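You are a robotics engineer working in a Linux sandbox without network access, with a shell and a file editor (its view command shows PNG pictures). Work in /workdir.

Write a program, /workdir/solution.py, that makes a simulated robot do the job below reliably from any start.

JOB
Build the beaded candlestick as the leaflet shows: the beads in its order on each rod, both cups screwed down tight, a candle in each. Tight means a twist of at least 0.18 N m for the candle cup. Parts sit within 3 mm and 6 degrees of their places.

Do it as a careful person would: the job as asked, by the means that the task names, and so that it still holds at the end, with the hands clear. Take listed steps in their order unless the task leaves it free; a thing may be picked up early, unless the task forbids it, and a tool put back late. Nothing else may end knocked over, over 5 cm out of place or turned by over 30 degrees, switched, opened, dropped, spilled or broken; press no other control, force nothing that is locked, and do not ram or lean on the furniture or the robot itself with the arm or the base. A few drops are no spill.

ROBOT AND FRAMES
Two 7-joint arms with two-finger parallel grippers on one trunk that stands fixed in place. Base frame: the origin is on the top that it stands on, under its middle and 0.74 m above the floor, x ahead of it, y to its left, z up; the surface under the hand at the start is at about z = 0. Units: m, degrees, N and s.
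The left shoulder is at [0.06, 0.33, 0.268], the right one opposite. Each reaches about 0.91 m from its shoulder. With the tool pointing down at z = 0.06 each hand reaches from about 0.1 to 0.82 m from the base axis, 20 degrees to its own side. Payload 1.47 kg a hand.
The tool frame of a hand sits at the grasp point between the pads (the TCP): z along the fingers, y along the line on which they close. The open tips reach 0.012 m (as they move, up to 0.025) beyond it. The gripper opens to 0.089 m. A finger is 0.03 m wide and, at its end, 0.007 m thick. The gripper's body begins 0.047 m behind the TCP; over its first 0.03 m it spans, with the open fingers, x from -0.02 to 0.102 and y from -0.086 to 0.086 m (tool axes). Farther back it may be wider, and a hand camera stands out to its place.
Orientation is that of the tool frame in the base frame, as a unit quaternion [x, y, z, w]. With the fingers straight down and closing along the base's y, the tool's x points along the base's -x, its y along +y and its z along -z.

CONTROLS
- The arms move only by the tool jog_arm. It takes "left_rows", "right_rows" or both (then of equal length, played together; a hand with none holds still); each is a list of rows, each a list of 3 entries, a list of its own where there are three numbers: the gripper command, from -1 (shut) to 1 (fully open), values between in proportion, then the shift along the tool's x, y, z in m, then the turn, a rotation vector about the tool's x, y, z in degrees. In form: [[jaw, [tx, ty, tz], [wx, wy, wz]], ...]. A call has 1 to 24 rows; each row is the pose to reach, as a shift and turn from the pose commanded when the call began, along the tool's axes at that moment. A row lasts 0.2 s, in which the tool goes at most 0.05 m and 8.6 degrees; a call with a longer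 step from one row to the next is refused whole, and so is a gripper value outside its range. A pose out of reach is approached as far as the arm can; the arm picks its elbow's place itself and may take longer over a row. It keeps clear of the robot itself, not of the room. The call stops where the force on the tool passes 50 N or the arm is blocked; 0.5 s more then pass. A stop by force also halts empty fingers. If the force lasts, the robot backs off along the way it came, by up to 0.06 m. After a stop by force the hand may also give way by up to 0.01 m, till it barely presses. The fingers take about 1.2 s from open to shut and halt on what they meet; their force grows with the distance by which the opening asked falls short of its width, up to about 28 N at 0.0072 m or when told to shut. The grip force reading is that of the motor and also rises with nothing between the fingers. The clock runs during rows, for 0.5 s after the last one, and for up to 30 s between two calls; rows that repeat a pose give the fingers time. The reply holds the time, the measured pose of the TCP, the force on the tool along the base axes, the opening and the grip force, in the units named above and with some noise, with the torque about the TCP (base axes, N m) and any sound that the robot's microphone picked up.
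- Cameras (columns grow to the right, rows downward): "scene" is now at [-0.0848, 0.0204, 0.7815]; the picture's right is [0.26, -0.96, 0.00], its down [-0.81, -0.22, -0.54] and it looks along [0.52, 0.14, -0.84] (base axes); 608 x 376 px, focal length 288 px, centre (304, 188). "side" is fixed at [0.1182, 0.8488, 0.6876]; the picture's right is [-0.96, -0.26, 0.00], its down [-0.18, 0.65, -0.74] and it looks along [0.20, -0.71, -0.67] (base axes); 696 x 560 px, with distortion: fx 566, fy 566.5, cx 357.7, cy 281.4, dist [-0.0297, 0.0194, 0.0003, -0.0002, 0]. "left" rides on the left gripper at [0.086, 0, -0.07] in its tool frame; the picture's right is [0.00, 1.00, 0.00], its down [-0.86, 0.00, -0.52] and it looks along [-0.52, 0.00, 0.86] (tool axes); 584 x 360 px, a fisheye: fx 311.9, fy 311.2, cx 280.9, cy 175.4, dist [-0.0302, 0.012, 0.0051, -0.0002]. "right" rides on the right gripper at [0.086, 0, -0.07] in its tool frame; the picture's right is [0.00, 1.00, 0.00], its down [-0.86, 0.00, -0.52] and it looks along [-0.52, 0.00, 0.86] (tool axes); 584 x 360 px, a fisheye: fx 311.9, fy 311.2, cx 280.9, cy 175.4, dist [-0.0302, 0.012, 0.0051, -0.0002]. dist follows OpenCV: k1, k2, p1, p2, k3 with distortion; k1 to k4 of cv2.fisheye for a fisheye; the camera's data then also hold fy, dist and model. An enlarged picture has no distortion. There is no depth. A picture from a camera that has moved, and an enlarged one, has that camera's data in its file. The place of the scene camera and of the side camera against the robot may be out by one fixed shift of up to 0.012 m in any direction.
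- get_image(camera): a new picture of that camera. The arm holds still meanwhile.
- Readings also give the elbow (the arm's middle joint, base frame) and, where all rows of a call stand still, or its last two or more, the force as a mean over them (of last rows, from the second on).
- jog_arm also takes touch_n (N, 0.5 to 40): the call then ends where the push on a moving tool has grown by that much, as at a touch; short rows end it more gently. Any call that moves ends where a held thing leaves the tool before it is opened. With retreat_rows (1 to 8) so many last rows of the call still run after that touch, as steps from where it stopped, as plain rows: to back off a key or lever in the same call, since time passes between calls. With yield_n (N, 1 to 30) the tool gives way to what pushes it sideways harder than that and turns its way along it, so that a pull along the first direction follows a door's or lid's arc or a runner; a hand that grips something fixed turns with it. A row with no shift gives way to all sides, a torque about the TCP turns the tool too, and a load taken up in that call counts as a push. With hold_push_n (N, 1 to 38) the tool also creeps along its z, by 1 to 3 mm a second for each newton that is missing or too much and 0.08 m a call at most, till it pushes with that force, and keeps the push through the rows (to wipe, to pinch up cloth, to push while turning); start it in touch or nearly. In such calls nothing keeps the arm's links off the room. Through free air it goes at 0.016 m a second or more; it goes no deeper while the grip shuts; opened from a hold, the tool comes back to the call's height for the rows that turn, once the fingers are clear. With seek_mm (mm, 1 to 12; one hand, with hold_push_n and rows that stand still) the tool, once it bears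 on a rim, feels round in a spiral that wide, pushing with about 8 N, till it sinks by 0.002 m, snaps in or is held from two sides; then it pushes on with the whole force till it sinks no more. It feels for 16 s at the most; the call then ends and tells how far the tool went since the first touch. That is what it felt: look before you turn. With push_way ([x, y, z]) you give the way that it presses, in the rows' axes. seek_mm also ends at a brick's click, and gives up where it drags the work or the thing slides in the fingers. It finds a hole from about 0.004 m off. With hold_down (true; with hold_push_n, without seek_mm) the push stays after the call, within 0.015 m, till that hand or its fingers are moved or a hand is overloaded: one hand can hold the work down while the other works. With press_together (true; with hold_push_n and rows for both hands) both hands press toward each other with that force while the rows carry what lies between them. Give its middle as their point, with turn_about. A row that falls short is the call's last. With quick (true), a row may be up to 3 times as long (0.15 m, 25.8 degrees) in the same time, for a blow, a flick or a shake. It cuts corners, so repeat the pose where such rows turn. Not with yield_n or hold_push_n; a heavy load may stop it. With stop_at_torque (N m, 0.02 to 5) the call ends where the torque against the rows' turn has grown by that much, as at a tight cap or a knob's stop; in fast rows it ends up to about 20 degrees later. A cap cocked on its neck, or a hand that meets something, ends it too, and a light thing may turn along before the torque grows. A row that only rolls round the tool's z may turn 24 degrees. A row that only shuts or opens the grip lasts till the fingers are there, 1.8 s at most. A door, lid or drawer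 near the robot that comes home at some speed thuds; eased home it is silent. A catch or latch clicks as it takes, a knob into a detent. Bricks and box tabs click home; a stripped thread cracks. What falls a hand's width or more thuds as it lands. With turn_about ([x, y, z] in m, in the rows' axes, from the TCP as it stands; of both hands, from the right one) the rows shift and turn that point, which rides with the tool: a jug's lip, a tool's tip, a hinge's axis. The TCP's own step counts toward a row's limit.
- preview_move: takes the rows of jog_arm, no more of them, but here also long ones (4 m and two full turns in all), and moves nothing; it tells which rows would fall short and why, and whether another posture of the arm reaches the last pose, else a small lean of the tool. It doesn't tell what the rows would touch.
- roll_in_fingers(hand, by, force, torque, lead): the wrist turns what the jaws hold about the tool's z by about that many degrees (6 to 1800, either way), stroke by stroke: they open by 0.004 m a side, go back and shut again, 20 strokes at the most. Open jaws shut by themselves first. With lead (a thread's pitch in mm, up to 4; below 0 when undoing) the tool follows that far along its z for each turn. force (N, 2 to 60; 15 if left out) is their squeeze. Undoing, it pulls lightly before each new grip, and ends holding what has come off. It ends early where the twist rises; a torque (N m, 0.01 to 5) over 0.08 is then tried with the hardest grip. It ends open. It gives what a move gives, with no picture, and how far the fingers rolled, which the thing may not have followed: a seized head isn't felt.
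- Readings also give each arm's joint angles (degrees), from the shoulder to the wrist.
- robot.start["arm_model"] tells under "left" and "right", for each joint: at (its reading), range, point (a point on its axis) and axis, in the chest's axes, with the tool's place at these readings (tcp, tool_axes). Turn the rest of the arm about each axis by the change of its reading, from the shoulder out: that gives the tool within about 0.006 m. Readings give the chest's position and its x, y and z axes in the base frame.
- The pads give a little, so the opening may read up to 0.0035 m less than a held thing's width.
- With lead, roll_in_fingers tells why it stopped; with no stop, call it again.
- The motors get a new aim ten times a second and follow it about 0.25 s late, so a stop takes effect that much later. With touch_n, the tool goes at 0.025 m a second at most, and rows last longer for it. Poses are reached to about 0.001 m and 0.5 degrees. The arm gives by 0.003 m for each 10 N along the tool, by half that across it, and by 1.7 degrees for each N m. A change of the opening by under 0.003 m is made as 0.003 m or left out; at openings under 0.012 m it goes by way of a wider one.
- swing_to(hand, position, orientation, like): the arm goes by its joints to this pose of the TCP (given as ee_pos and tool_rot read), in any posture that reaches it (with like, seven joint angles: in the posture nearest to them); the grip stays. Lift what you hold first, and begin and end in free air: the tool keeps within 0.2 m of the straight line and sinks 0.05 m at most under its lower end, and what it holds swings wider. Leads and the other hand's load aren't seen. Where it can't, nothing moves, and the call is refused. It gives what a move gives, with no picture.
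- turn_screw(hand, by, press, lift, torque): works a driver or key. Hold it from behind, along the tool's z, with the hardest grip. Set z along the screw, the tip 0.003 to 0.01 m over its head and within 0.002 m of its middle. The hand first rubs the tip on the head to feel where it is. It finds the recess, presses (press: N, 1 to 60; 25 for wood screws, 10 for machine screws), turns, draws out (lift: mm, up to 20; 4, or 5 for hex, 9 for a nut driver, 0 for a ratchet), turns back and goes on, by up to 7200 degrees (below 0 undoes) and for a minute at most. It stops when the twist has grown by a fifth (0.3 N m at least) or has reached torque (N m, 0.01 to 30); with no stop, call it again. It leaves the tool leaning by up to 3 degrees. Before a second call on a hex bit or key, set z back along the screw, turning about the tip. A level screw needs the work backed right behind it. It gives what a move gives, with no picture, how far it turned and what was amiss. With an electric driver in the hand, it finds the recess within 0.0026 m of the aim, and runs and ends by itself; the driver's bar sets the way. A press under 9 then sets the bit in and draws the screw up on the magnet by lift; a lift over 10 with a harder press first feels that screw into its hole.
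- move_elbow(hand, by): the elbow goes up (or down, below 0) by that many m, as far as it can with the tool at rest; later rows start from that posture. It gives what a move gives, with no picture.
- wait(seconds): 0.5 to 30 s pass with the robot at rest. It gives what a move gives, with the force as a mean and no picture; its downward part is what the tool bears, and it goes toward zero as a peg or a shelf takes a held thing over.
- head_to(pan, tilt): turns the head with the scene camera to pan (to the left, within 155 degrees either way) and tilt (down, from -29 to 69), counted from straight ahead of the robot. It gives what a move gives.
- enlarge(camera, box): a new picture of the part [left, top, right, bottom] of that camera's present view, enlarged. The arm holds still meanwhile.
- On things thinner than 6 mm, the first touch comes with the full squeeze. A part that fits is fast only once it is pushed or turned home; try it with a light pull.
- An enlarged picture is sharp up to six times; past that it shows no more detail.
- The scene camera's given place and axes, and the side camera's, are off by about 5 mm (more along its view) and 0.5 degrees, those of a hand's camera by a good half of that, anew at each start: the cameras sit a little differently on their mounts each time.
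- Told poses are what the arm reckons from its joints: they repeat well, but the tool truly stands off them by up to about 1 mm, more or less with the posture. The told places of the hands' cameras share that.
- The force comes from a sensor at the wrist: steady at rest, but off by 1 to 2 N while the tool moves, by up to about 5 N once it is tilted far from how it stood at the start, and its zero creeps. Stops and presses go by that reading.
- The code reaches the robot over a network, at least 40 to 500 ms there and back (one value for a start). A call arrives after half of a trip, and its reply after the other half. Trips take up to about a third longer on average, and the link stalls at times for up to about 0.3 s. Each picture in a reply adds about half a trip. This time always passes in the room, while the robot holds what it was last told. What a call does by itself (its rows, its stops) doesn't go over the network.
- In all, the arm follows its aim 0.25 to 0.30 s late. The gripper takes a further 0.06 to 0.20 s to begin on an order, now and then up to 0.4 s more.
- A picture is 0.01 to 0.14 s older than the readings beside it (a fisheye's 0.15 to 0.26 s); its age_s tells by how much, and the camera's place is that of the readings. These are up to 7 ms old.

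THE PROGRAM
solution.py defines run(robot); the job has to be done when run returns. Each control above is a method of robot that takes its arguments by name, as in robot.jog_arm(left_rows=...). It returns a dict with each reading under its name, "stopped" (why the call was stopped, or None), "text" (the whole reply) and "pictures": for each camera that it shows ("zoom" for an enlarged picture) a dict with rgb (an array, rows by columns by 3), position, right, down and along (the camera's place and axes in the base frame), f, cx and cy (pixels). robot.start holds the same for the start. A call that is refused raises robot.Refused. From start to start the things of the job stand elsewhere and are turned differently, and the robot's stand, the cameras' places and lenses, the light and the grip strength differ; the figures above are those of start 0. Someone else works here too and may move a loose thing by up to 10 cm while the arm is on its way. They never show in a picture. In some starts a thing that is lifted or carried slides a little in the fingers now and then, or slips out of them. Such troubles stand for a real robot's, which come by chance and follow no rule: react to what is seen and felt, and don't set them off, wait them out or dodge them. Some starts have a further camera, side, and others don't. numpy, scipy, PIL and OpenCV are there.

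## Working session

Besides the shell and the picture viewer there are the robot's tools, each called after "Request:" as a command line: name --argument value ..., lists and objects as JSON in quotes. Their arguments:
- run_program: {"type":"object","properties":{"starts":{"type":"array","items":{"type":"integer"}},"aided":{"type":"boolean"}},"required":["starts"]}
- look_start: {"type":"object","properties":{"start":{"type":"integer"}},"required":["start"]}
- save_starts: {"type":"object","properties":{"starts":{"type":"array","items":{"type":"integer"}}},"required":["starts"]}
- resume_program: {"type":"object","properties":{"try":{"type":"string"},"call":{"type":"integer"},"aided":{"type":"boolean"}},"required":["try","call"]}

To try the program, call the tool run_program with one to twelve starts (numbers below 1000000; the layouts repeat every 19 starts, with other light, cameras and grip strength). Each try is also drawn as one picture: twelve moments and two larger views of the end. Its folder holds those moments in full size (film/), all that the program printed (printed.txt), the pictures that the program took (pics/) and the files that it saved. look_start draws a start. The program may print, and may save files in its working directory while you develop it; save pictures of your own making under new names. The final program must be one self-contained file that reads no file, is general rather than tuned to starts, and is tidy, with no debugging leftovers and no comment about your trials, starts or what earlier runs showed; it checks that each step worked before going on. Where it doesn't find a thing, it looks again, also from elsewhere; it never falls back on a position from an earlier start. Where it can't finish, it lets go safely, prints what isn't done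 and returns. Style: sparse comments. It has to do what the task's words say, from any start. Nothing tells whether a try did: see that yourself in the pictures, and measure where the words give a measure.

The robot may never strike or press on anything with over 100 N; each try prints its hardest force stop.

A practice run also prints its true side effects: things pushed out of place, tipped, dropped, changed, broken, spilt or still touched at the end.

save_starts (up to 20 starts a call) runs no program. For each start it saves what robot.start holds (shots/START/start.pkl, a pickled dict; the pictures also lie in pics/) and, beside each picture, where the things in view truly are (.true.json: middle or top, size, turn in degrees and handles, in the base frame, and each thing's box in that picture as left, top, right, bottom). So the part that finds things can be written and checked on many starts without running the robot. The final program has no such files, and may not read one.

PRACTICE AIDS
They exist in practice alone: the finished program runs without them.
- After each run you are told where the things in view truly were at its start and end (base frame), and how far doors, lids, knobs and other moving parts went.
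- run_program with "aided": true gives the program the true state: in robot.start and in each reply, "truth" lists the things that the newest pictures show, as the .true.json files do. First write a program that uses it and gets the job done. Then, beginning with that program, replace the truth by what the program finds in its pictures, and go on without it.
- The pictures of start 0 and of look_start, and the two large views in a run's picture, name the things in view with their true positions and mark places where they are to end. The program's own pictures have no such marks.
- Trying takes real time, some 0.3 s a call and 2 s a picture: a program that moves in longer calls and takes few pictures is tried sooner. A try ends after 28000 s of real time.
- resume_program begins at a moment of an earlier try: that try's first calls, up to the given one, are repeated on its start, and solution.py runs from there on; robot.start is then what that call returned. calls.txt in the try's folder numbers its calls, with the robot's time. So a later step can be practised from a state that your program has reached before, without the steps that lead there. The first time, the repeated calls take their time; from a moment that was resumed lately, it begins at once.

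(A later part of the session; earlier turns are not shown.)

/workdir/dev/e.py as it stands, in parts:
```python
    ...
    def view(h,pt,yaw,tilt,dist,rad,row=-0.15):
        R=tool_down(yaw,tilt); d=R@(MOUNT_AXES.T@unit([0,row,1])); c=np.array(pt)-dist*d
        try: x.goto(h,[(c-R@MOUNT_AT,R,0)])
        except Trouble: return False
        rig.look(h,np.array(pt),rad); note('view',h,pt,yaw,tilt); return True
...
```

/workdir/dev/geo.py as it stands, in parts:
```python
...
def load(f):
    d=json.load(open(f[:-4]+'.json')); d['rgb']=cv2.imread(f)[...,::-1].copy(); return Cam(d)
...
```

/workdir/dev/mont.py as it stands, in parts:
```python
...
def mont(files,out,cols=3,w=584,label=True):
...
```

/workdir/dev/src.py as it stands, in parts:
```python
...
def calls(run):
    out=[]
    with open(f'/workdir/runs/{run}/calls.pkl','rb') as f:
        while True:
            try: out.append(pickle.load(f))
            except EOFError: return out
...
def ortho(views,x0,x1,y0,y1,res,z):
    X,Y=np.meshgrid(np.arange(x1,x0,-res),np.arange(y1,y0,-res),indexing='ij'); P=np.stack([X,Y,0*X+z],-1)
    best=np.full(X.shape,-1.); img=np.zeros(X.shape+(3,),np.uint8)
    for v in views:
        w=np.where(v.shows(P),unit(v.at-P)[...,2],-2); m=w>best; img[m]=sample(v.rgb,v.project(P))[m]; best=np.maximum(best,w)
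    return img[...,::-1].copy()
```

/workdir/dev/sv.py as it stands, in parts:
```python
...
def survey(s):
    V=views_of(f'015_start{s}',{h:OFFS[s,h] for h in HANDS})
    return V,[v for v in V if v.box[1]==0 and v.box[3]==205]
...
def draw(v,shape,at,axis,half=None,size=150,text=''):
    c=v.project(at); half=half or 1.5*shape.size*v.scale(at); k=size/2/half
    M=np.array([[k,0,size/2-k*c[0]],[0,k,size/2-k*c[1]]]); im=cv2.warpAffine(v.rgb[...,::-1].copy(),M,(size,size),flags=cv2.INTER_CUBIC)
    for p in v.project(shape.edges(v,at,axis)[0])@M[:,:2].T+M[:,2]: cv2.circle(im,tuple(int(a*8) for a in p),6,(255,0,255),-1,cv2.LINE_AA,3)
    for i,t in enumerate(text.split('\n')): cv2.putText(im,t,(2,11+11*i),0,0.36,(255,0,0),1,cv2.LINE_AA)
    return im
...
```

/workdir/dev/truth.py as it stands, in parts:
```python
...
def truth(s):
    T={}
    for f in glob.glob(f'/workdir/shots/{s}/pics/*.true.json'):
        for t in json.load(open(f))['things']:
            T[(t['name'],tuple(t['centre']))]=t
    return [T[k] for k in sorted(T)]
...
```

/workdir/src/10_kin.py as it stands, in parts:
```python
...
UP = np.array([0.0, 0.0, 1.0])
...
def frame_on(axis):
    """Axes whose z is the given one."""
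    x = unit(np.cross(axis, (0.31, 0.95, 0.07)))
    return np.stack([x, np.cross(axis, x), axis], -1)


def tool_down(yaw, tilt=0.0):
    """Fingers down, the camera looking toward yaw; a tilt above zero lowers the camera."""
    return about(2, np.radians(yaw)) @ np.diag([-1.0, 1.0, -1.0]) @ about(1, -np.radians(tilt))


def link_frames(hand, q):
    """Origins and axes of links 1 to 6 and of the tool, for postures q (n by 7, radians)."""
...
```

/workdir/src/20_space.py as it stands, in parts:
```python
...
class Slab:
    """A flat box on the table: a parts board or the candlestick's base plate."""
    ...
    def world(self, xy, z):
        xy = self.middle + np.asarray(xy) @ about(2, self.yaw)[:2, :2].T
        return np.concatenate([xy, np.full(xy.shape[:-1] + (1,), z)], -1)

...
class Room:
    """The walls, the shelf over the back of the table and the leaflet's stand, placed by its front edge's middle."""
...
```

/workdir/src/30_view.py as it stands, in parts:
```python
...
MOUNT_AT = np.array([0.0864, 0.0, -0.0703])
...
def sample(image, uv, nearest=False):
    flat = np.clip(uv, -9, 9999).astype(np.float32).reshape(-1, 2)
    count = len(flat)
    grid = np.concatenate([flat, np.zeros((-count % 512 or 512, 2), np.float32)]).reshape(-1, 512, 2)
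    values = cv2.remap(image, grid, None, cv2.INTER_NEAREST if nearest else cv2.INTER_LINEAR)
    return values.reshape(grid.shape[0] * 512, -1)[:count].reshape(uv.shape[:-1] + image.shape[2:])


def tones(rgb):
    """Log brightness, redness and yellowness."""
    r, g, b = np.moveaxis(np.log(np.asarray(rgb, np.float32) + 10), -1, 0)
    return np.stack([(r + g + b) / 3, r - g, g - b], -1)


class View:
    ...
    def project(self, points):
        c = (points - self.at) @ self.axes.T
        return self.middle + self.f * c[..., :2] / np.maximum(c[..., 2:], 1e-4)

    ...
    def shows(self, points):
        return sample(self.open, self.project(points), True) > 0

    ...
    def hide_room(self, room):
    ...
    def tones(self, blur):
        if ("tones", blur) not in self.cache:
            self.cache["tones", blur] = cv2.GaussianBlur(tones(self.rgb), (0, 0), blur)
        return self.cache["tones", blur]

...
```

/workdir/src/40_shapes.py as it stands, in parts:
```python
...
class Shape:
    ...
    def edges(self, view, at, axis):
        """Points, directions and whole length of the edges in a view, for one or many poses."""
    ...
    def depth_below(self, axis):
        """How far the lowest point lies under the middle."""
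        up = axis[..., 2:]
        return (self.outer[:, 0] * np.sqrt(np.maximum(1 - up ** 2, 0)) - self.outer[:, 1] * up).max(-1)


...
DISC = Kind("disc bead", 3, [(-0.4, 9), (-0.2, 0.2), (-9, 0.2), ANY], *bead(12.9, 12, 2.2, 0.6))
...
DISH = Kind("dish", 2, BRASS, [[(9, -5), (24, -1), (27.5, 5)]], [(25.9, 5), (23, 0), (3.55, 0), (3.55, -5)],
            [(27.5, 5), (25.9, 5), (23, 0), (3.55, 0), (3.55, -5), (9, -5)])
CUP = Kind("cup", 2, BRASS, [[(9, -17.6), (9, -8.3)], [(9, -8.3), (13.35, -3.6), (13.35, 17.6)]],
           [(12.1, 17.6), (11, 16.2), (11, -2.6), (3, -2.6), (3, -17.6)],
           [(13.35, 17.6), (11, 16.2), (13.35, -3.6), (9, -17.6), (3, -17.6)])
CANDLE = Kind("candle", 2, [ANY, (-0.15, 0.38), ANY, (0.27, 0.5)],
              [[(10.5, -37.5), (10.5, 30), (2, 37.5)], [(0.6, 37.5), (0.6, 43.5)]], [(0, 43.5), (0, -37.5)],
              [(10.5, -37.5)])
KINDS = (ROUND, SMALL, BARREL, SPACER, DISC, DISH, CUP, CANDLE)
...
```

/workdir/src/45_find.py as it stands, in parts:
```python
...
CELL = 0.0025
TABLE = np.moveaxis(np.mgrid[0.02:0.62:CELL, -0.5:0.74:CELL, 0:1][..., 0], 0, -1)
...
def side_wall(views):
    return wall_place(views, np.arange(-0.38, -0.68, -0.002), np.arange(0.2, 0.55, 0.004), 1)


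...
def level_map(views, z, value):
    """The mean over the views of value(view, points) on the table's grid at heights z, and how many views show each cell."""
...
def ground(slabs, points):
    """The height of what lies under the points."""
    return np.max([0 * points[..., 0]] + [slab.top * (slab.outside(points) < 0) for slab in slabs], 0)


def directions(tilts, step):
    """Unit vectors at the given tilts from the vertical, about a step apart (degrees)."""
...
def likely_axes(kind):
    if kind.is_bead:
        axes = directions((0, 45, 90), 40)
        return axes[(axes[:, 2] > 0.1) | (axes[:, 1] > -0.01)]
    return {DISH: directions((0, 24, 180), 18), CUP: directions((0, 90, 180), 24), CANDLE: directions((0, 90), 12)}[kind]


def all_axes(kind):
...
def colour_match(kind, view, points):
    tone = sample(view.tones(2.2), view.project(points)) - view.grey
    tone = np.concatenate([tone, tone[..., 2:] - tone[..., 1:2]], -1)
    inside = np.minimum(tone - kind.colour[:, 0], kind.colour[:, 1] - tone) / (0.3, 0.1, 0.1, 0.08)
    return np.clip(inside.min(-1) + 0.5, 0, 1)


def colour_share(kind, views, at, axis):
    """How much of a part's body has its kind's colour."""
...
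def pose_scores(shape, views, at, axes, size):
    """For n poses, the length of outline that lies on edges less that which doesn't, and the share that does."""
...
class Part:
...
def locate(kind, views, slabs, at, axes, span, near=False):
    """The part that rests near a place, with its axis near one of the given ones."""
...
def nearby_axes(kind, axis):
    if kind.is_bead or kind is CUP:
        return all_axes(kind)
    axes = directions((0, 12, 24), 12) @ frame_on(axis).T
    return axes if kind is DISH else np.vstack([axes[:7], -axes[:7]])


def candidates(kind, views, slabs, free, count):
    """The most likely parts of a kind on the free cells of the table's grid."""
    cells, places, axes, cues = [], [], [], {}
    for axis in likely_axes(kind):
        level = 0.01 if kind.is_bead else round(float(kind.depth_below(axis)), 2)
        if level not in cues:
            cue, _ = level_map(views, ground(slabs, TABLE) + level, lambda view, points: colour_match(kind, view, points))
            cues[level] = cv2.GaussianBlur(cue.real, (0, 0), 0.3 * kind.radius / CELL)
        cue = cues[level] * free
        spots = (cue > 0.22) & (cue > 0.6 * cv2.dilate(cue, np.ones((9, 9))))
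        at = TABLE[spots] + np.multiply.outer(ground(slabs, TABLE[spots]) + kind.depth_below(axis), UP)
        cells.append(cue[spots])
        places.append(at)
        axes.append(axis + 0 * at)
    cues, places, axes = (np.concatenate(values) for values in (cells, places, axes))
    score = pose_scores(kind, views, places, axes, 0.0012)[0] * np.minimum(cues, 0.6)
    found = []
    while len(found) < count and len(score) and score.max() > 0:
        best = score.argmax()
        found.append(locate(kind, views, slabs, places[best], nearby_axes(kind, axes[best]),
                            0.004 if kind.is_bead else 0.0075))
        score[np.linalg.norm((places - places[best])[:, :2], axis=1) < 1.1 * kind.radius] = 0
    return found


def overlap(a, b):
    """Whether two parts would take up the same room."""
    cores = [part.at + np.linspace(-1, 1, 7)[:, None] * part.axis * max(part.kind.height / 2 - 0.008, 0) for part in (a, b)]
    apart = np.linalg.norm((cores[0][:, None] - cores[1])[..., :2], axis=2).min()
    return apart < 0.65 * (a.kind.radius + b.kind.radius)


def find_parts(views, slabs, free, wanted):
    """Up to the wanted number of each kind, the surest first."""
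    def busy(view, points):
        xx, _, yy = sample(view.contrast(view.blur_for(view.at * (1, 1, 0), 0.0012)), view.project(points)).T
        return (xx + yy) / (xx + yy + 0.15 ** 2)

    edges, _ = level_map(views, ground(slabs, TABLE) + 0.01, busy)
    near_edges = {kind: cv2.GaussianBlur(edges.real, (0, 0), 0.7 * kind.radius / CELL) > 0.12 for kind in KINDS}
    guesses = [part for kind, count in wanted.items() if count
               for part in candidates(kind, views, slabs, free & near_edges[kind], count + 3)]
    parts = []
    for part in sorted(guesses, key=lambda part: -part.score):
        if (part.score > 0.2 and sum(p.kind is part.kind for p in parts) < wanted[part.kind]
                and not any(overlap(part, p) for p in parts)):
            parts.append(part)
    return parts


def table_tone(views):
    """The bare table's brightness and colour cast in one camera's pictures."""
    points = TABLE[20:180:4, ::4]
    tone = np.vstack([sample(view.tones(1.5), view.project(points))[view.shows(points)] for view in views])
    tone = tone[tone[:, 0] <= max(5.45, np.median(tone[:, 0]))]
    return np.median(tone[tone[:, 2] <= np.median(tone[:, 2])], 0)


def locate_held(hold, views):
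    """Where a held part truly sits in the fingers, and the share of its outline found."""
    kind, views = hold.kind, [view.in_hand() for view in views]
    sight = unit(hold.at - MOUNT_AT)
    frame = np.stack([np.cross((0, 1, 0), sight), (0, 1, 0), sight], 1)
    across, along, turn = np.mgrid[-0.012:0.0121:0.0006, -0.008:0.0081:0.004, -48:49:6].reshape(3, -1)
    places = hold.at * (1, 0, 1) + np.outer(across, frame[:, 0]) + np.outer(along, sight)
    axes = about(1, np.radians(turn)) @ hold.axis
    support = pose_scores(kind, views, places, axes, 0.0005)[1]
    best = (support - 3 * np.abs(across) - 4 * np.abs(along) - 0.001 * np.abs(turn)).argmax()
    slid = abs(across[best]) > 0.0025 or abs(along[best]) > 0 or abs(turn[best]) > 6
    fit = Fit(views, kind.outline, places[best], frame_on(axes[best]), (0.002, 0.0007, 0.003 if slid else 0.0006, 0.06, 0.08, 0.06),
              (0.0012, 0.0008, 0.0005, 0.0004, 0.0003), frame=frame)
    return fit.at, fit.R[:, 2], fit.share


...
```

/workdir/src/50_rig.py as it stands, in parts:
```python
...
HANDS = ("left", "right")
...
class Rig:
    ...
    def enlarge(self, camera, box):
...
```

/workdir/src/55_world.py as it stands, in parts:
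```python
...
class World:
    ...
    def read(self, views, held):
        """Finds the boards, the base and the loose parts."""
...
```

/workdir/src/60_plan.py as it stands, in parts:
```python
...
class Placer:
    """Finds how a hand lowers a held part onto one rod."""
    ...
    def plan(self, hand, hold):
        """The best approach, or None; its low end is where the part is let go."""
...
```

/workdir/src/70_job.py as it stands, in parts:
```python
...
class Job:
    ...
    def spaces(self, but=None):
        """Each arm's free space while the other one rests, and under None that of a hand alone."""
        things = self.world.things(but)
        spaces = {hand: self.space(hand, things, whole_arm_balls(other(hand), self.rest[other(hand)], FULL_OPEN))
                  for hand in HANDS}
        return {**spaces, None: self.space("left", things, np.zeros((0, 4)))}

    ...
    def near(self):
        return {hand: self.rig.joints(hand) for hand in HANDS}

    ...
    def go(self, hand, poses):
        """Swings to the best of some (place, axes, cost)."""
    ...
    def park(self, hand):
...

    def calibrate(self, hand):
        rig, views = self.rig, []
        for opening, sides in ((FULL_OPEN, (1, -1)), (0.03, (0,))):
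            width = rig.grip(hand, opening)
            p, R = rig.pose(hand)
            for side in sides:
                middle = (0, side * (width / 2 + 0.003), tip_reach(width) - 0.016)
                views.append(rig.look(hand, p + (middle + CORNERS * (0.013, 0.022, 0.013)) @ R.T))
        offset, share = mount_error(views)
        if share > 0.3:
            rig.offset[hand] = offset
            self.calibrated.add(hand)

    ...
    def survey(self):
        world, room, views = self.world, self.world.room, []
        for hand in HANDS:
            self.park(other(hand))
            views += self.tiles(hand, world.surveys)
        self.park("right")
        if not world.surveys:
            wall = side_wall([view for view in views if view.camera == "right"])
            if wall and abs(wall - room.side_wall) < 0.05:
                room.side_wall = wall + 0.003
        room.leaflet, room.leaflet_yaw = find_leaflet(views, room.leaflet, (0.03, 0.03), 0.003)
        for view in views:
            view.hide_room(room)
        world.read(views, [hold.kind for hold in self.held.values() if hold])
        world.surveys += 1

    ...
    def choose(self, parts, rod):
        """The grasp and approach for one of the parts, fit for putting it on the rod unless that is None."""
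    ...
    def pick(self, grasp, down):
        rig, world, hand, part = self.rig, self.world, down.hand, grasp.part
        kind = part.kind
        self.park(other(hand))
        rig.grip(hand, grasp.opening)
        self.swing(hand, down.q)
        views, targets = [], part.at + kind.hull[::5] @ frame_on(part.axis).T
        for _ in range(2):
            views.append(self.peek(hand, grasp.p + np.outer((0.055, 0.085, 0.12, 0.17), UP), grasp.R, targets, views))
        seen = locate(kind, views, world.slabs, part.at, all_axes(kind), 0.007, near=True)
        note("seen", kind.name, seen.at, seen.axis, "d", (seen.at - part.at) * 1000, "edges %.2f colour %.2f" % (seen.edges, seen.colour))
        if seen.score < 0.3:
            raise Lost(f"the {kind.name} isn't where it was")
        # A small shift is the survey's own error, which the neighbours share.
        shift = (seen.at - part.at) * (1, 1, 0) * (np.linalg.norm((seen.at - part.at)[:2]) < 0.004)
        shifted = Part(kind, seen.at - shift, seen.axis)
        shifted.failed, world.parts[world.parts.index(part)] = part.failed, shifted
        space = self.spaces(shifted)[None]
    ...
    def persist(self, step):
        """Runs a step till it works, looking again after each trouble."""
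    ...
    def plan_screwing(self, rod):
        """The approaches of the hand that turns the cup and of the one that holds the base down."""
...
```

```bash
            self.rise(helper)
        if not stand.tight[rod]:
            raise Trouble("the cup didn't get tight")

    def build(self):
        self.world = World(self.read_room())
        self.persist(self.survey)
        for step in range(len(LEAFLET_ORDER[TALL])):
            for rod in (TALL, SHORT):
                if step < len(LEAFLET_ORDER[rod]):
                    self.add(rod)
        for rod in (SHORT, TALL):
            self.add(rod)

    def finish(self):
        for hand in HANDS:
            with suppress(Trouble):
                self.rise(hand)
                if self.held[hand]:
                    self.set_down(hand)
                self.park(hand)

    def report(self):
        for rod, name in enumerate(ROD_NAMES):
            stand = self.world.stand if self.world else Stand()
            missing = [kind.name for kind in (LEAFLET_ORDER[rod] + (CANDLE,))[len(stand.stacks[rod]):]]
            if CUP in stand.stacks[rod] and not stand.tight[rod]:
                missing.insert(0, "tightening the cup")
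            print(f"{name} rod: " + ("not done: " + ", ".join(missing) if missing else "done"))


def run(robot):
    job = Job(robot)
    try:
        job.build()
    except Trouble as trouble:
        print("Stopped:", trouble)
    if job.world:
        job.finish()
    job.report()
E
python3 - <<'E'
s=open('/workdir/src/60_plan.py').read()
old=s[s.index('class Hold:'):s.index('def turn_between')]
new='''class Hold:
    """A part between the fingers, in the tool's frame."""

    def __init__(self, kind, at, axis):
        self.kind, self.at, self.axis, self.failures = kind, at, axis, 0

    @property
    def key(self):
        return tuple(np.round(np.r_[self.at * 10, self.axis], 2))

    @property
    def bottom(self):
        return self.at + self.kind.bottom * self.axis

    @property
    def hull(self):
        return self.at + self.kind.hull @ frame_on(self.axis).T

    @property
    def balls(self):
        reach = max(self.kind.height / 2 - 0.6 * self.kind.radius, 0)
        return as_balls(self.at + np.linspace(-reach, reach, 6)[:, None] * self.axis, 1.08 * self.kind.radius)

    @property
    def boxes(self):
        low, high = self.hull.min(0), self.hull.max(0)
        middles, halves = hand_boxes(2 * self.kind.radius)
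        return np.vstack([middles, (low + high) / 2]), np.vstack([halves, (high - low) / 2])

    @property
    def releasing(self):
        return hand_boxes(2 * (self.kind.radius + FINGER_PLAY), 2 * self.kind.radius)


'''
s=s.replace(old,new)
old=s[s.index('def approach('):s.index('class Placer')]
new='''def approach(space, low, R, rise, boxes, near):
    """A posture at a height or a shift from a tool pose from which the arm comes straight to it, or None."""
    high = low + (rise if np.ndim(rise) else rise * UP)
    for q, cost, _ in zip(*ranked_postures(space, high, R, boxes, near), range(3)):
        end, share = follow_line(space, q, low, R, boxes)
        if share == 1:
            return Approach(cost + 20 * max(0.02 - space.arm_gap(end[None], boxes)[0], 0), space.hand, q, high, low, R)
    return None


'''
s=s.replace(old,new)
old=s[s.index('    def plan(self, hand, hold)'):s.index('def choose_grasp')]
new='''    def lowest(self, hand, hold, q, R, start):
        """How low the part gets from a posture that holds it at a height over the mouth; None if not low enough."""
        space, deepest = self.spaces[hand], self.deepest(hold)
        if deepest is None:
            return None
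        z = np.linspace(start, deepest, int((start - deepest) / 0.012) + 2)
        p = self.tcp(hold, R, z)
        need = np.minimum(0.007, boxes_to_balls(p, R, hold.releasing, self.own) - 1e-5)
        last = max(np.cumprod(space.hand_gap(p, R, hold.releasing, 0.005) > need).sum() - 1, 0)
        lowest = start + (z[last] - start) * follow_line(space, q, p[last], R, hold.boxes)[1]
        return lowest if lowest < self.heights(hold.kind)[0] + 1e-6 else None

    def plan(self, hand, hold):
        """The best approach, or None; its low end is where the part is let go."""
        if (hand, hold.key) not in self.plans:
            best, deepest = None, self.deepest(hold)
            for cost, q, R in self.ranked(hand, hold) if deepest else ():
                if best and 0.4 * cost + self.fall_cost(hold.kind, deepest) > best.cost - 0.05:
                    break
                lowest = self.lowest(hand, hold, q, R, self.hover)
                if lowest and (not best or 0.4 * cost + self.fall_cost(hold.kind, lowest) < best.cost):
                    best = Approach(0.4 * cost + self.fall_cost(hold.kind, lowest), hand, q,
                                    self.tcp(hold, R, self.hover), self.tcp(hold, R, lowest), R)
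            self.plans[hand, hold.key] = best
        return self.plans[hand, hold.key]


'''
s=s.replace(old,new)
s=s.replace('grasp_options(part, spaces[part]["left"], play)','grasp_options(part, spaces[part][None], play)')
open('/workdir/src/60_plan.py','w').write(s)
s=open('/workdir/src/55_world.py').read()
s=s.replace("self.room, self.stand, self.boards, self.parts = room, Stand(), [], []","self.room, self.stand, self.boards, self.parts, self.surveys = room, Stand(), [], [], 0")
open('/workdir/src/55_world.py','w').write(s)
s=open('/workdir/src/00_head.py').read().replace('from functools','from contextlib import suppress\nfrom functools')
open('/workdir/src/00_head.py','w').write(s)
E
cat > dev/t5.py <<'E'
from sv import *
W=pickle.load(open('dev/worlds.pkl','rb')); ims=[]
for s in map(int,sys.argv[1:]):
    V,T=survey(s); room,B,P=W[s]; t0=time.time()
    sc=[v for v in V if v.camera=='scene']; sw=side_wall(sc); bw=back_wall(sc,sw); lf0=find_leaflet(sc,np.array([bw-0.235,sw+0.687,0]),(0.07,0.11),0.004)
    sw2=side_wall([v for v in T if v.camera=='right']); sw3=side_wall(V[-1:])
    lf=find_leaflet(T,lf0[0],(0.03,0.03),0.003); print(s,'walls',sw,sw2,sw3,room.side_wall,bw,lf0,lf); room=Room(sw2+0.003,bw,*lf)
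    for h in HANDS:
        g=table_tone([v for v in T if v.camera==h])
        for v in T:
            if v.camera==h: v.grey[1:]=g[1:]
    for v in T: v.hide_room(room)
    w=World(room); w.read(T,[])
    tb=[t for t in truth(s) if t['name'].startswith('candlest')][0]
    print('  %.0fs'%(time.time()-t0),len(w.parts),'tall',w.stand.tips[0],'yaw %.0f'%np.degrees(w.stand.plate.yaw),tb['yaw'])
    pickle.dump((room.__dict__,[b.__dict__ for b in w.boards],w.stand.tips,[(p.kind.name,p.at,p.axis) for p in w.parts]),open(f'dev/world{s}.pkl','wb'))
    line=''
    for k in KINDS:
        line+=' | '+k.name[:4]
        for p in [g for g in w.parts if g.kind is k]:
            tr=[t for t in truth(s) if NAME.get(t['name'].split()[0]) is k and np.linalg.norm(p.at-t['centre'])<0.01]
            line+=' %.2f'%p.score
            if tr:
                tl=np.degrees(np.arccos(abs(p.axis[2]))); tt=min(tr[0]['tilt'],180-tr[0]['tilt'])
                if abs(tl-tt)>15: line+='(%.0f)'%(tl-tt)
            else: line+='?'
            if k is CUP or p.score<0.45: ims.append(draw(bestview(T,p.at),k,p.at,p.axis,size=170,text='%d %s\n%.2f'%(s,k.name,p.score)))
    print('  ',line)
mont(ims,'view/a%s.png'%sys.argv[1],10,170)
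E
sed -i 's/^import pickle,time$/import pickle,time\ndef note(*a): pass/' dev/src.py
export OMP_NUM_THREADS=1 OPENBLAS_NUM_THREADS=1; python3 dev/t5.py 0 1 2 3 4 > /tmp/a.txt 2>&1 & python3 dev/t5.py 5 6 7 8 9 > /tmp/b.txt 2>&1; wait; cat /tmp/a.txt /tmp/b.txt
```

```text
0 walls -0.5200000000000001 None -0.5280000000000001 -0.5280000000000001 0.7360000000000002 (array([0.515, 0.173, 0.   ]), np.float64(-0.017453292519943295)) (array([0.521, 0.173, 0.   ]), np.float64(-0.017453292519943295))
Traceback (most recent call last):
  File "/workdir/dev/t5.py", line 7, in <module>
    lf=find_leaflet(T,lf0[0],(0.03,0.03),0.003); print(s,'walls',sw,sw2,sw3,room.side_wall,bw,lf0,lf); room=Room(sw2+0.003,bw,*lf)
                                                                                                                 ~~~^~~~~~
TypeError: unsupported operand type(s) for +: 'NoneType' and 'float'
5 walls -0.5200000000000001 None -0.5280000000000001 -0.5300000000000001 0.6000000000000001 (array([0.387, 0.109, 0.   ]), np.float64(0.0)) (array([0.378, 0.103, 0.   ]), np.float64(0.0))
Traceback (most recent call last):
  File "/workdir/dev/t5.py", line 7, in <module>
    lf=find_leaflet(T,lf0[0],(0.03,0.03),0.003); print(s,'walls',sw,sw2,sw3,room.side_wall,bw,lf0,lf); room=Room(sw2+0.003,bw,*lf)
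                                                                                                                 ~~~^~~~~~
TypeError: unsupported operand type(s) for +: 'NoneType' and 'float'
```

```bash
cd /workdir && python3 - <<'E'
s=open('src/70_job.py').read()
s=s.replace('''        if not world.surveys:
            wall = side_wall([view for view in views if view.camera == "right"])
            if wall and abs(wall - room.side_wall) < 0.05:
                room.side_wall = wall + 0.003
''','')
s=s.replace('''    def calibrate(self, hand):''','''    def measure_wall(self):
        """The right elbow works close to the side wall, so the right hand has a closer look at it."""
        room = self.world.room
        self.go("right", [((0.33, -0.28, 0.42) - R @ MOUNT_AT, R, abs(turn) * 0.03) for turn in range(-30, 31, 15)
                          for R in [tool_down(turn - 90, -16)]])
        wall = side_wall([self.rig.enlarge("right", [90, 0, 470, 200])])
        if wall and abs(wall - room.side_wall) < 0.05:
            room.side_wall = wall + 0.003

    def calibrate(self, hand):''')
s=s.replace('''        self.persist(self.survey)
''','''        with suppress(Trouble):
            self.park("right")
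            self.measure_wall()
        self.persist(self.survey)
''')
open('src/70_job.py','w').write(s)
E
sed -i 's/Room(sw2+0.003/Room(sw3+0.003/; s/print(s,.walls.,sw,sw2,sw3,room.side_wall,bw,lf0,lf)/print(s,"walls %.3f %.3f %.3f"%(sw,sw3,bw),lf0[0],lf[0],"%.0f"%np.degrees(lf[1]))/' dev/t5.py
export OMP_NUM_THREADS=1 OPENBLAS_NUM_THREADS=1; python3 dev/t5.py 0 1 2 3 4 > /tmp/a.txt 2>&1 & python3 dev/t5.py 5 6 7 8 9 > /tmp/b.txt 2>&1; wait; cat /tmp/a.txt /tmp/b.txt
```

```text
0 walls -0.520 -0.528 0.736 [0.515 0.173 0.   ] [0.521 0.173 0.   ] -1
  19s 20 tall [0.2956 0.092  0.172 ] yaw 169 -11.0
    | roun 0.75 0.66 0.61 | smal 0.56 0.54 | barr 0.71 0.66 | spac 0.66 0.65(24) 0.60 0.57? | disc 0.87 0.85 0.68 | dish 0.63? 0.56 | cup 0.47? 0.45? | cand 0.76 0.65?
1 walls -0.494 -0.478 0.644 [0.431 0.167 0.   ] [0.434 0.173 0.   ] -1
  23s 20 tall [0.2482 0.1073 0.172 ] yaw -59 121.0
    | roun 0.78 0.77 0.70 | smal 0.59 0.51(-62) | barr 0.76 0.63 | spac 0.75 0.62 0.61? 0.57 | disc 0.82 0.82 0.70 | dish 0.59 0.58? | cup 0.66? 0.63? | cand 0.72 0.71?
2 walls -0.468 -0.482 0.654 [0.425 0.181 0.   ] [0.416 0.172 0.   ] 1
  19s 20 tall [0.2726 0.1638 0.172 ] yaw -7 172.0
    | roun 0.73 0.65 0.62 | smal 0.58 0.50 | barr 0.71 0.67 | spac 0.62 0.58? 0.58 0.56 | disc 0.76 0.70 0.69 | dish 0.72? 0.66 | cup 0.63? 0.59? | cand 0.76 0.66?
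3 walls -0.534 -0.530 0.708 [0.475 0.119 0.   ] [0.466 0.116 0.   ] 0
  21s 20 tall [0.3877 0.1221 0.172 ] yaw -35 145.0
    | roun 0.68 0.67 0.57 | smal 0.62 0.51 | barr 0.56 0.54 | spac 0.55 0.53 0.46? 0.42(32) | disc 0.82 0.71 0.66 | dish 0.60 0.36? | cup 0.61? 0.29? | cand 0.49? 0.46
4 walls -0.552 -0.530 0.690 [0.473 0.145 0.   ] [0.446 0.154 0.   ] -4
  20s 20 tall [0.1948 0.0657 0.172 ] yaw -118 62.0
    | roun 0.76 0.75 0.69 | smal 0.67 0.60 | barr 0.76 0.75 | spac 0.67 0.66? 0.64 0.58 | disc 0.83 0.81 0.75 | dish 0.82 0.69? | cup 0.68? 0.42? | cand 0.77? 0.37(-16)
5 walls -0.520 -0.528 0.600 [0.387 0.109 0.   ] [0.378 0.103 0.   ] 0
  18s 20 tall [0.2914 0.0638 0.172 ] yaw -19 161.0
    | roun 0.73 0.70 0.70 | smal 0.59(89) 0.56 | barr 0.67 0.40(20) | spac 0.62? 0.56 0.42(27) 0.41(19) | disc 0.83 0.73 0.72 | dish 0.76 0.55? | cup 0.63? 0.56? | cand 0.82? 0.64
6 walls -0.480 -0.480 0.648 [0.423 0.165 0.   ] [0.42  0.165 0.   ] -2
  20s 20 tall [0.2509 0.1984 0.172 ] yaw 46 -134.0
    | roun 0.70 0.69 0.69 | smal 0.67 0.61 | barr 0.72 0.62 | spac 0.67 0.57 0.55 0.47? | disc 0.89 0.75 0.73 | dish 0.77? 0.70 | cup 0.63? 0.61? | cand 0.84? 0.57
7 walls -0.488 -0.484 0.612 [0.395 0.161 0.   ] [0.374 0.161 0.   ] 0
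  20s 18 tall [0.2862 0.1523 0.172 ] yaw -15 165.0
    | roun 0.76 0.68 0.65 | smal 0.60 0.44 | barr 0.78 0.55 | spac 0.77 0.55? 0.51 0.44 | disc 0.82 0.80 | dish 0.69 0.42? | cup 0.72? 0.56? | cand 0.69?
8 walls -0.488 -0.480 0.738 [0.521 0.221 0.   ] [0.524 0.224 0.   ] -4
  17s 20 tall [0.4439 0.1603 0.172 ] yaw 7 -173.0
    | roun 0.69 0.65 0.61 | smal 0.80 0.76 | barr 0.77 0.65 | spac 0.77 0.76 0.66 0.64? | disc 0.86 0.83 0.83 | dish 0.82 0.64? | cup 0.75? 0.71? | cand 0.68 0.61?
9 walls -0.528 -0.528 0.662 [0.437 0.125 0.   ] [0.422 0.116 0.   ] 2
  21s 20 tall [0.2818 0.1584 0.172 ] yaw 76 -104.0
    | roun 0.74 0.58 0.50 | smal 0.59 0.58 | barr 0.78 0.73 | spac 0.72 0.62 0.61 0.55? | disc 0.70 0.70 0.69 | dish 0.79 0.41? | cup 0.65? 0.50? | cand 0.86 0.76?
```

```bash
cd /workdir && python3 - <<'E'
import sys; sys.path.insert(0,'dev')
from sv import *
V,T=survey(7)
im=ortho(T,-0.02,0.62,-0.5,0.74,0.0008,0.01)
a=cv2.imread('view/a0.png'); b=cv2.imread('view/a5.png')
W=max(a.shape[1],im.shape[1]); pad=lambda x:np.pad(x,((0,0),(0,W-x.shape[1]),(0,0)))
cv2.imwrite('view/a.png',np.vstack([pad(a),pad(b),pad(im)]))
for t in truth(7):
    if t['name'].startswith(('disc','bees')): print(t['name'],t['centre'],t['tilt'])
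E
```

```text
beeswax candle [0.287, 0.397, 0.047] 0
disc bead [0.139, 0.455, 0.012] 81
disc bead [0.282, 0.452, 0.015] 0
disc bead [0.354, 0.497, 0.006] 0
```

View /workdir/view/a.png

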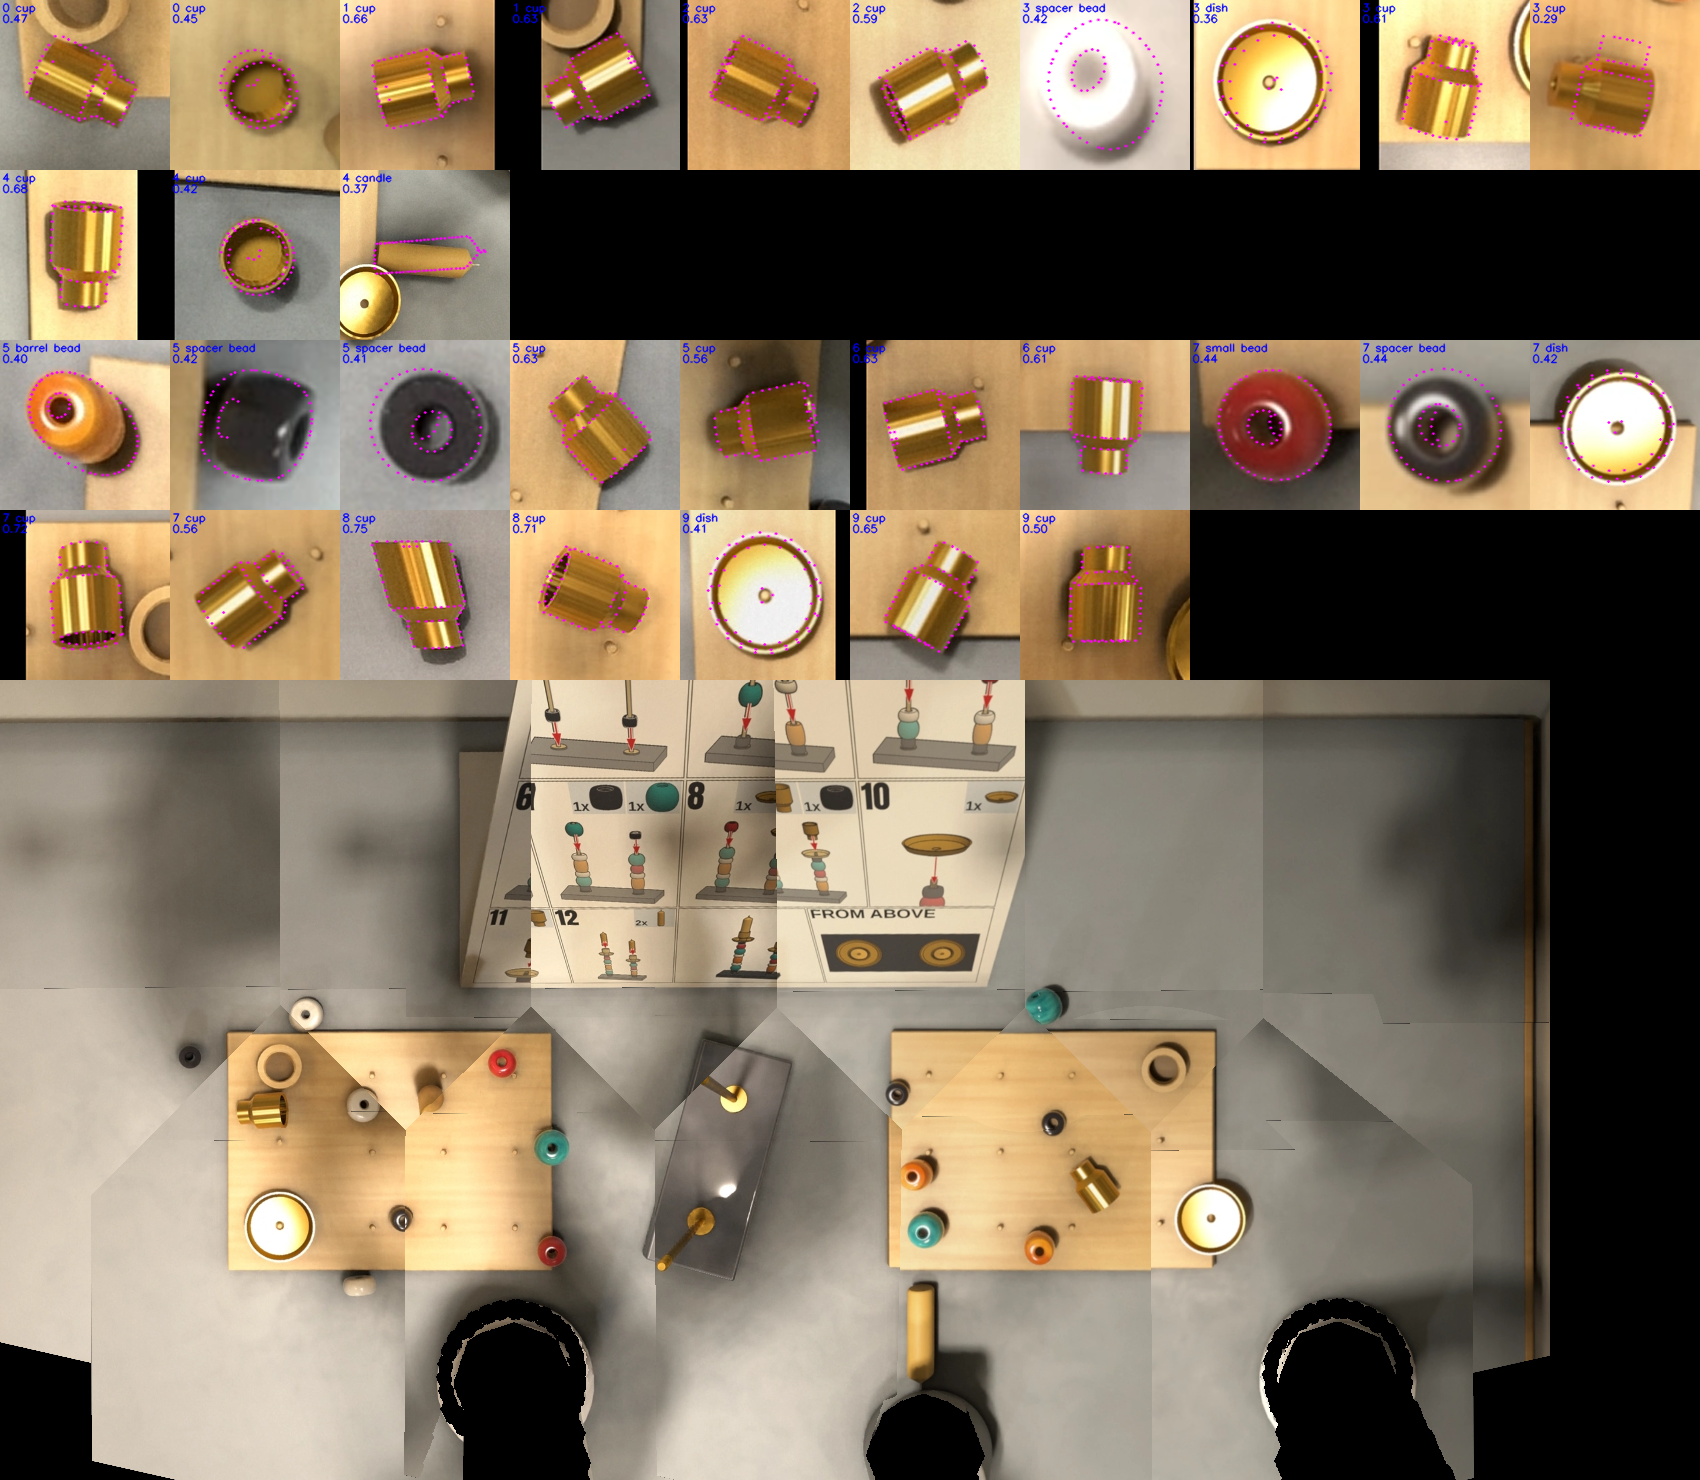

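```bash
cd /workdir && cat >> dev/sv.py <<'E'
KN={k.name:k for k in KINDS}
def load_world(s):
    r,B,tips,P=pickle.load(open(f'/workdir/dev/world{s}.pkl','rb'))
    w=World(Room(r['side_wall'],r['back_wall'],r['leaflet'],r['leaflet_yaw'])); w.boards=[Slab(b['middle'],b['yaw'],b['half'],b['top']) for b in B]
    w.stand.tips=tips; w.parts=[Part(KN[n],a,x) for n,a,x in P]; return w
def prep(T,room):
    for h in HANDS:
        g=table_tone([v for v in T if v.camera==h])
        for v in T:
            if v.camera==h: v.grey[1:]=g[1:]
    for v in T: v.hide_room(room)
E
python3 - <<'E'
import sys; sys.path.insert(0,'dev')
from sv import *
V,T=survey(7); w=load_world(7); prep(T,w.room); ims=[]
for k,at,axes in((DISC,[0.139,0.455,0.012],all_axes(DISC)),(CANDLE,[0.287,0.397,0.047],UP[None])):
    at=np.array(at); p=locate(k,T,w.slabs,at,axes,0.004); print(p.at,p.axis,p.edges,p.colour)
    for v in T:
        if v.shows(at):
            print(v.camera,v.grey,sample(v.tones(2.2),v.project(p.at+[[0,0,0.0],[0,0,0.008]]))-v.grey,colour_share(k,[v],p.at,p.axis)); ims.append(draw(v,k,p.at,p.axis,size=280))
mont(ims,'view/a.png',6,280)
E
```

```text
[0.1355 0.4527 0.0117] [-0.9379 -0.1236  0.3242] 0.4588921143836582 0.906253069511024
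left [5.3468 0.0524 0.0823] [[-0.0759  0.065   0.1076]
 [ 0.0232  0.0434  0.0672]] 0.8269649328607502
left [5.1618 0.0524 0.0823] [[0.2387 0.0448 0.0907]
 [0.3325 0.0031 0.0399]] 0.8276227923956785
left [5.0857 0.0524 0.0823] [[ 0.4319 -0.0229  0.0428]
 [ 0.4744 -0.0543 -0.0287]] 0.8993981979110024
[0.2856 0.396  0.0458] [0. 0. 1.] 0.7123245944866555 0.852761835945363
left [5.0801 0.0524 0.0823] [[-0.371   0.2737  0.6332]
 [-0.3372  0.2489  0.6163]] 0.8103654217340198
left [5.1618 0.0524 0.0823] [[-0.19    0.239   0.6336]
 [-0.1657  0.2355  0.6215]] 0.7532875067808411
left [5.1729 0.0524 0.0823] [[0.0461 0.1691 0.5385]
 [0.0695 0.1496 0.5155]] 0.8365015972067009
```

```bash
cd /workdir && python3 - <<'E'
s=open('src/45_find.py').read()
old=s[s.index('def candidates('):s.index('def overlap')]
new='''def candidates(kind, views, slabs, free):
    """Possible parts of a kind on the free cells of the table's grid, the most likely first."""
    cells, places, axes, cues = [], [], [], {}
    for axis in likely_axes(kind):
        level = 0.01 if kind.is_bead else round(float(kind.depth_below(axis)), 2)
        if level not in cues:
            cue, _ = level_map(views, ground(slabs, TABLE) + level, lambda view, points: colour_match(kind, view, points))
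            cues[level] = cv2.GaussianBlur(cue.real, (0, 0), 0.3 * kind.radius / CELL)
        cue = cues[level] * free
        spots = (cue > 0.22) & (cue > 0.6 * cv2.dilate(cue, np.ones((9, 9))))
        at = TABLE[spots] + np.multiply.outer(ground(slabs, TABLE[spots]) + kind.depth_below(axis), UP)
        cells.append(cue[spots])
        places.append(at)
        axes.append(axis + 0 * at)
    cues, places, axes = (np.concatenate(values) for values in (cells, places, axes))
    length, share = pose_scores(kind, views, places, axes, 0.0012)
    score = (length + 0.02) * share * np.minimum(cues, 0.6)
    while len(score) and score.max() > 0:
        best = score.argmax()
        yield locate(kind, views, slabs, places[best], nearby_axes(kind, axes[best]), 0.004 if kind.is_bead else 0.0075)
        score[np.linalg.norm((places - places[best])[:, :2], axis=1) < 1.1 * kind.radius] = 0


'''
s=s.replace(old,new)
old=s[s.index('    near_edges = {kind'):s.index('    parts = []\n    for part in sorted')]
new='''    guesses = []
    for kind, count in wanted.items():
        near_edges = cv2.GaussianBlur(edges.real, (0, 0), 0.7 * kind.radius / CELL) > 0.08
        sure = []
        for tried, part in enumerate(candidates(kind, views, slabs, free & near_edges) if count else ()):
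            guesses.append(part)
            if part.score > 0.55 and not any(overlap(part, known) for known in sure):
                sure.append(part)
            if tried >= count + (1 if len(sure) >= count else 11):
                break
        for part in sure if len(sure) <= count else ():
            free = free & (np.linalg.norm((TABLE - part.at)[..., :2], axis=-1) > kind.radius)
'''
s=s.replace(old,new)
s=s.replace('''    axes = directions((0, 12, 24), 12) @ frame_on(axis).T
    return axes if kind is DISH else np.vstack([axes[:7], -axes[:7]])
''','''    axes = directions((0, 12, 24) if kind is DISH else (0, 7, 14), 10) @ frame_on(axis).T
    return axes if kind is DISH else np.vstack([axes, -axes])
''')
s=s.replace("directions((0, 90), 12)}[kind]","directions((0, 90), 10)}[kind]")
s=s.replace('''def locate_held(''','''def locate_closely(part, views, slabs):
    """The part as near views show it; where they don't at first, the search is widened."""
    kind = part.kind
    seen = locate(kind, views, slabs, part.at, all_axes(kind), 0.006, near=True)
    if seen.score > 0.5 and np.linalg.norm(seen.at - part.at) < 0.005:
        return seen
    rough = locate(kind, views, slabs, part.at, likely_axes(kind), 0.02)
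    again = [locate(kind, views, slabs, guess.at, all_axes(kind), 0.004, near=True) for guess in (seen, rough)]
    return max([seen] + again, key=lambda guess: guess.score)


def locate_held(''')
open('src/45_find.py','w').write(s)
s=open('src/70_job.py').read()
s=s.replace("locate(kind, views, world.slabs, part.at, all_axes(kind), 0.007, near=True)","locate_closely(part, views, world.slabs)")
open('src/70_job.py','w').write(s)
E
export OMP_NUM_THREADS=1 OPENBLAS_NUM_THREADS=1; python3 dev/t5.py 0 1 2 3 4 > /tmp/a.txt 2>&1 & python3 dev/t5.py 5 6 7 8 9 > /tmp/b.txt 2>&1; wait; cat /tmp/a.txt /tmp/b.txt | grep -v walls | cut -c1-200 | sed 's/tall.*//' | paste - -
cat > dev/t9.py <<'E'
from sv import *
class Fake:
    Refused=Exception
def job_for(s):
    f=Fake(); f.start=calls(f'015_start{s}')[0][2]; j=Job(f); j.world=load_world(s)
    def swing(hand,q):
        o,a=link_frames(hand,q); j.rig.state={**j.rig.state,hand+'_joint angles':np.degrees(q)}
    j.swing=swing
    for h in('right','left'): j.park(h)
    return j
if __name__=='__main__':
  for s in map(int,sys.argv[1:]):
    j=job_for(s); st=j.world.stand; line=''; T0=time.time()
    steps=[r for i in range(10) for r in(0,1) if i<len(LEAFLET_ORDER[r])]+[1,0]
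    for rod in steps:
        kind=(LEAFLET_ORDER[rod]+(CANDLE,))[len(st.stacks[rod])]; t0=time.time()
        parts=[p for p in j.world.parts if p.kind is kind]
        b=j.choose(parts,rod)
        if not b: line+=' | %s NONE %s %.0fs'%(kind.name[:4],[(p.at,p.axis) for p in parts],time.time()-t0); st.stacks[rod].append(kind); j.world.parts.remove(parts[0]); continue
        g,d=b; pl=Placer(st,rod,j.spaces(),j.near()); o=pl.plan(d.hand,g.hold)
        lean=np.degrees(np.arctan2(g.hold.axis[0],-g.hold.axis[2])); fall=(o.low+o.R@g.hold.bottom)[2]-pl.seat
        line+=' | %s %s %.1f t%.0f f%.0f%s %.0fs'%(kind.name[:4],d.hand[0],g.cost,-lean,fall*1000,'' if d.high[2]-d.low[2]>0.15 else ' LOW',time.time()-t0)
        j.world.parts.remove(g.part); st.stacks[rod].append(kind)
        if kind is CUP:
            t0=time.time()
            try: ov,pr=j.plan_screwing(rod); line+=' [%s %.1f %.1f %.0fs]'%(ov.hand[0],ov.cost,pr.cost,time.time()-t0)
            except Trouble as e: line+=' [FAIL]'
            st.tight[rod]=True
    print(s,'%.0fs'%(time.time()-T0),line,flush=True)
E
timeout 280 python3 dev/t9.py 0 & timeout 280 python3 dev/t9.py 1; wait
```

```text
  22s 20 	    | roun 0.75 0.66 0.61 | smal 0.56 0.54 | barr 0.71 0.66 | spac 0.66 0.65(24) 0.59 0.57? | disc 0.87 0.85 0.68 | dish 0.63? 0.56 | cup 0.47? 0.45? | cand 0.76 0.65?
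  24s 20 	    | roun 0.78 0.77 0.70 | smal 0.59 0.54(-62) | barr 0.76 0.63 | spac 0.75 0.62 0.61? 0.57 | disc 0.82 0.82 0.70 | dish 0.59 0.58? | cup 0.66? 0.63? | cand 0.72 0.71?
  22s 20 	    | roun 0.73 0.65 0.62 | smal 0.58 0.50 | barr 0.71 0.67 | spac 0.62 0.58? 0.58 0.56 | disc 0.76 0.70 0.69 | dish 0.72? 0.66 | cup 0.63? 0.59? | cand 0.85? 0.76
  30s 20 	    | roun 0.68 0.67 0.57 | smal 0.62 0.51 | barr 0.56 0.54 | spac 0.55 0.53 0.48? 0.46? | disc 0.82 0.71 0.66 | dish 0.49 0.39? | cup 0.61? 0.36? | cand 0.49? 0.46
  24s 20 	    | roun 0.76 0.75 0.69 | smal 0.67 0.60 | barr 0.76 0.75 | spac 0.67 0.66? 0.64 0.58 | disc 0.83 0.81 0.75 | dish 0.82 0.69? | cup 0.68? 0.42? | cand 0.77? 0.63
  20s 20 	    | roun 0.73 0.70 0.70 | smal 0.59(89) 0.56 | barr 0.67 0.40(20) | spac 0.62? 0.56 0.42(27) 0.41(19) | disc 0.83 0.73 0.72 | dish 0.66 0.64? | cup 0.63? 0.56? | cand 0.82? 0.64
  21s 20 	    | roun 0.70 0.69 0.69 | smal 0.67 0.61 | barr 0.72 0.62 | spac 0.67 0.57 0.55 0.51? | disc 0.89 0.75 0.73 | dish 0.77? 0.70 | cup 0.63? 0.61? | cand 0.84? 0.57
  24s 20 	    | roun 0.76 0.68 0.65 | smal 0.60 0.44 | barr 0.78 0.55 | spac 0.77 0.55? 0.51 0.44 | disc 0.82 0.80 0.40 | dish 0.47 0.43? | cup 0.72? 0.56? | cand 0.70 0.67?
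  17s 20 	    | roun 0.69 0.65 0.61 | smal 0.80 0.76 | barr 0.77 0.65 | spac 0.77 0.76 0.66 0.64? | disc 0.86 0.83 0.83 | dish 0.82 0.64? | cup 0.75? 0.71? | cand 0.68 0.68?
  27s 20 	    | roun 0.74 0.58 0.50 | smal 0.59 0.58 | barr 0.78 0.73 | spac 0.72 0.62 0.61 0.55? | disc 0.70 0.70 0.69 | dish 0.65 0.41? | cup 0.65? 0.50? | cand 0.84 0.76?
1 8s  | spac r 1.3 t-30 f40 1s | spac l 1.9 t-50 f5 0s | roun l 0.5 t-40 f13 0s | barr l 0.3 t-50 f1 0s | disc l 2.0 t-70 f1 0s | disc l 1.9 t-10 f9 0s | barr l 2.3 t-80 f1 0s | smal l 0.3 t-20 f5 0s | disc l 2.1 t-10 f9 0s | roun r 0.5 t-50 f1 0s | roun l 0.5 t-50 f1 0s | spac l 2.1 t-10 f1 0s | smal l 0.9 t-10 f1 0s | dish l 0.5 t-50 f1 0s | spac r 2.1 t-10 f1 0s | cup l 0.7 t-80 f3 0s [FAIL] | dish l 0.8 t-40 f1 0s | cup r 4.1 t-90 f3 LOW 0s [r 1.0 0.5 1s] | cand l -0.1 t-50 f1 0s | cand l 2.5 t-90 f1 0s
0 8s  | spac l 1.1 t-40 f28 1s | spac l 2.0 t-40 f5 0s | roun l 0.5 t-40 f13 0s | barr r 0.3 t-50 f1 0s | disc l 1.0 t-0 f51 0s | disc l 2.1 t-10 f9 0s | barr l 0.3 t-50 f1 0s | smal l 0.9 t-10 f1 0s | disc l 2.1 t-10 f9 0s | roun l 0.4 t-10 f1 0s | roun l 0.4 t-10 f1 0s | spac l 2.1 t-10 f1 0s | smal l 0.9 t-10 f1 0s | dish l 0.4 t-40 f1 0s | spac l 2.2 t-0 f1 0s | cup r -0.1 t-50 f3 0s [r 0.7 0.6 1s] | dish l 0.6 t-0 f1 0s | cup l 4.0 t-90 f3 LOW 0s [r 1.0 0.6 1s] | cand l -0.1 t-50 f1 1s | cand r -0.1 t-50 f1 0s
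```

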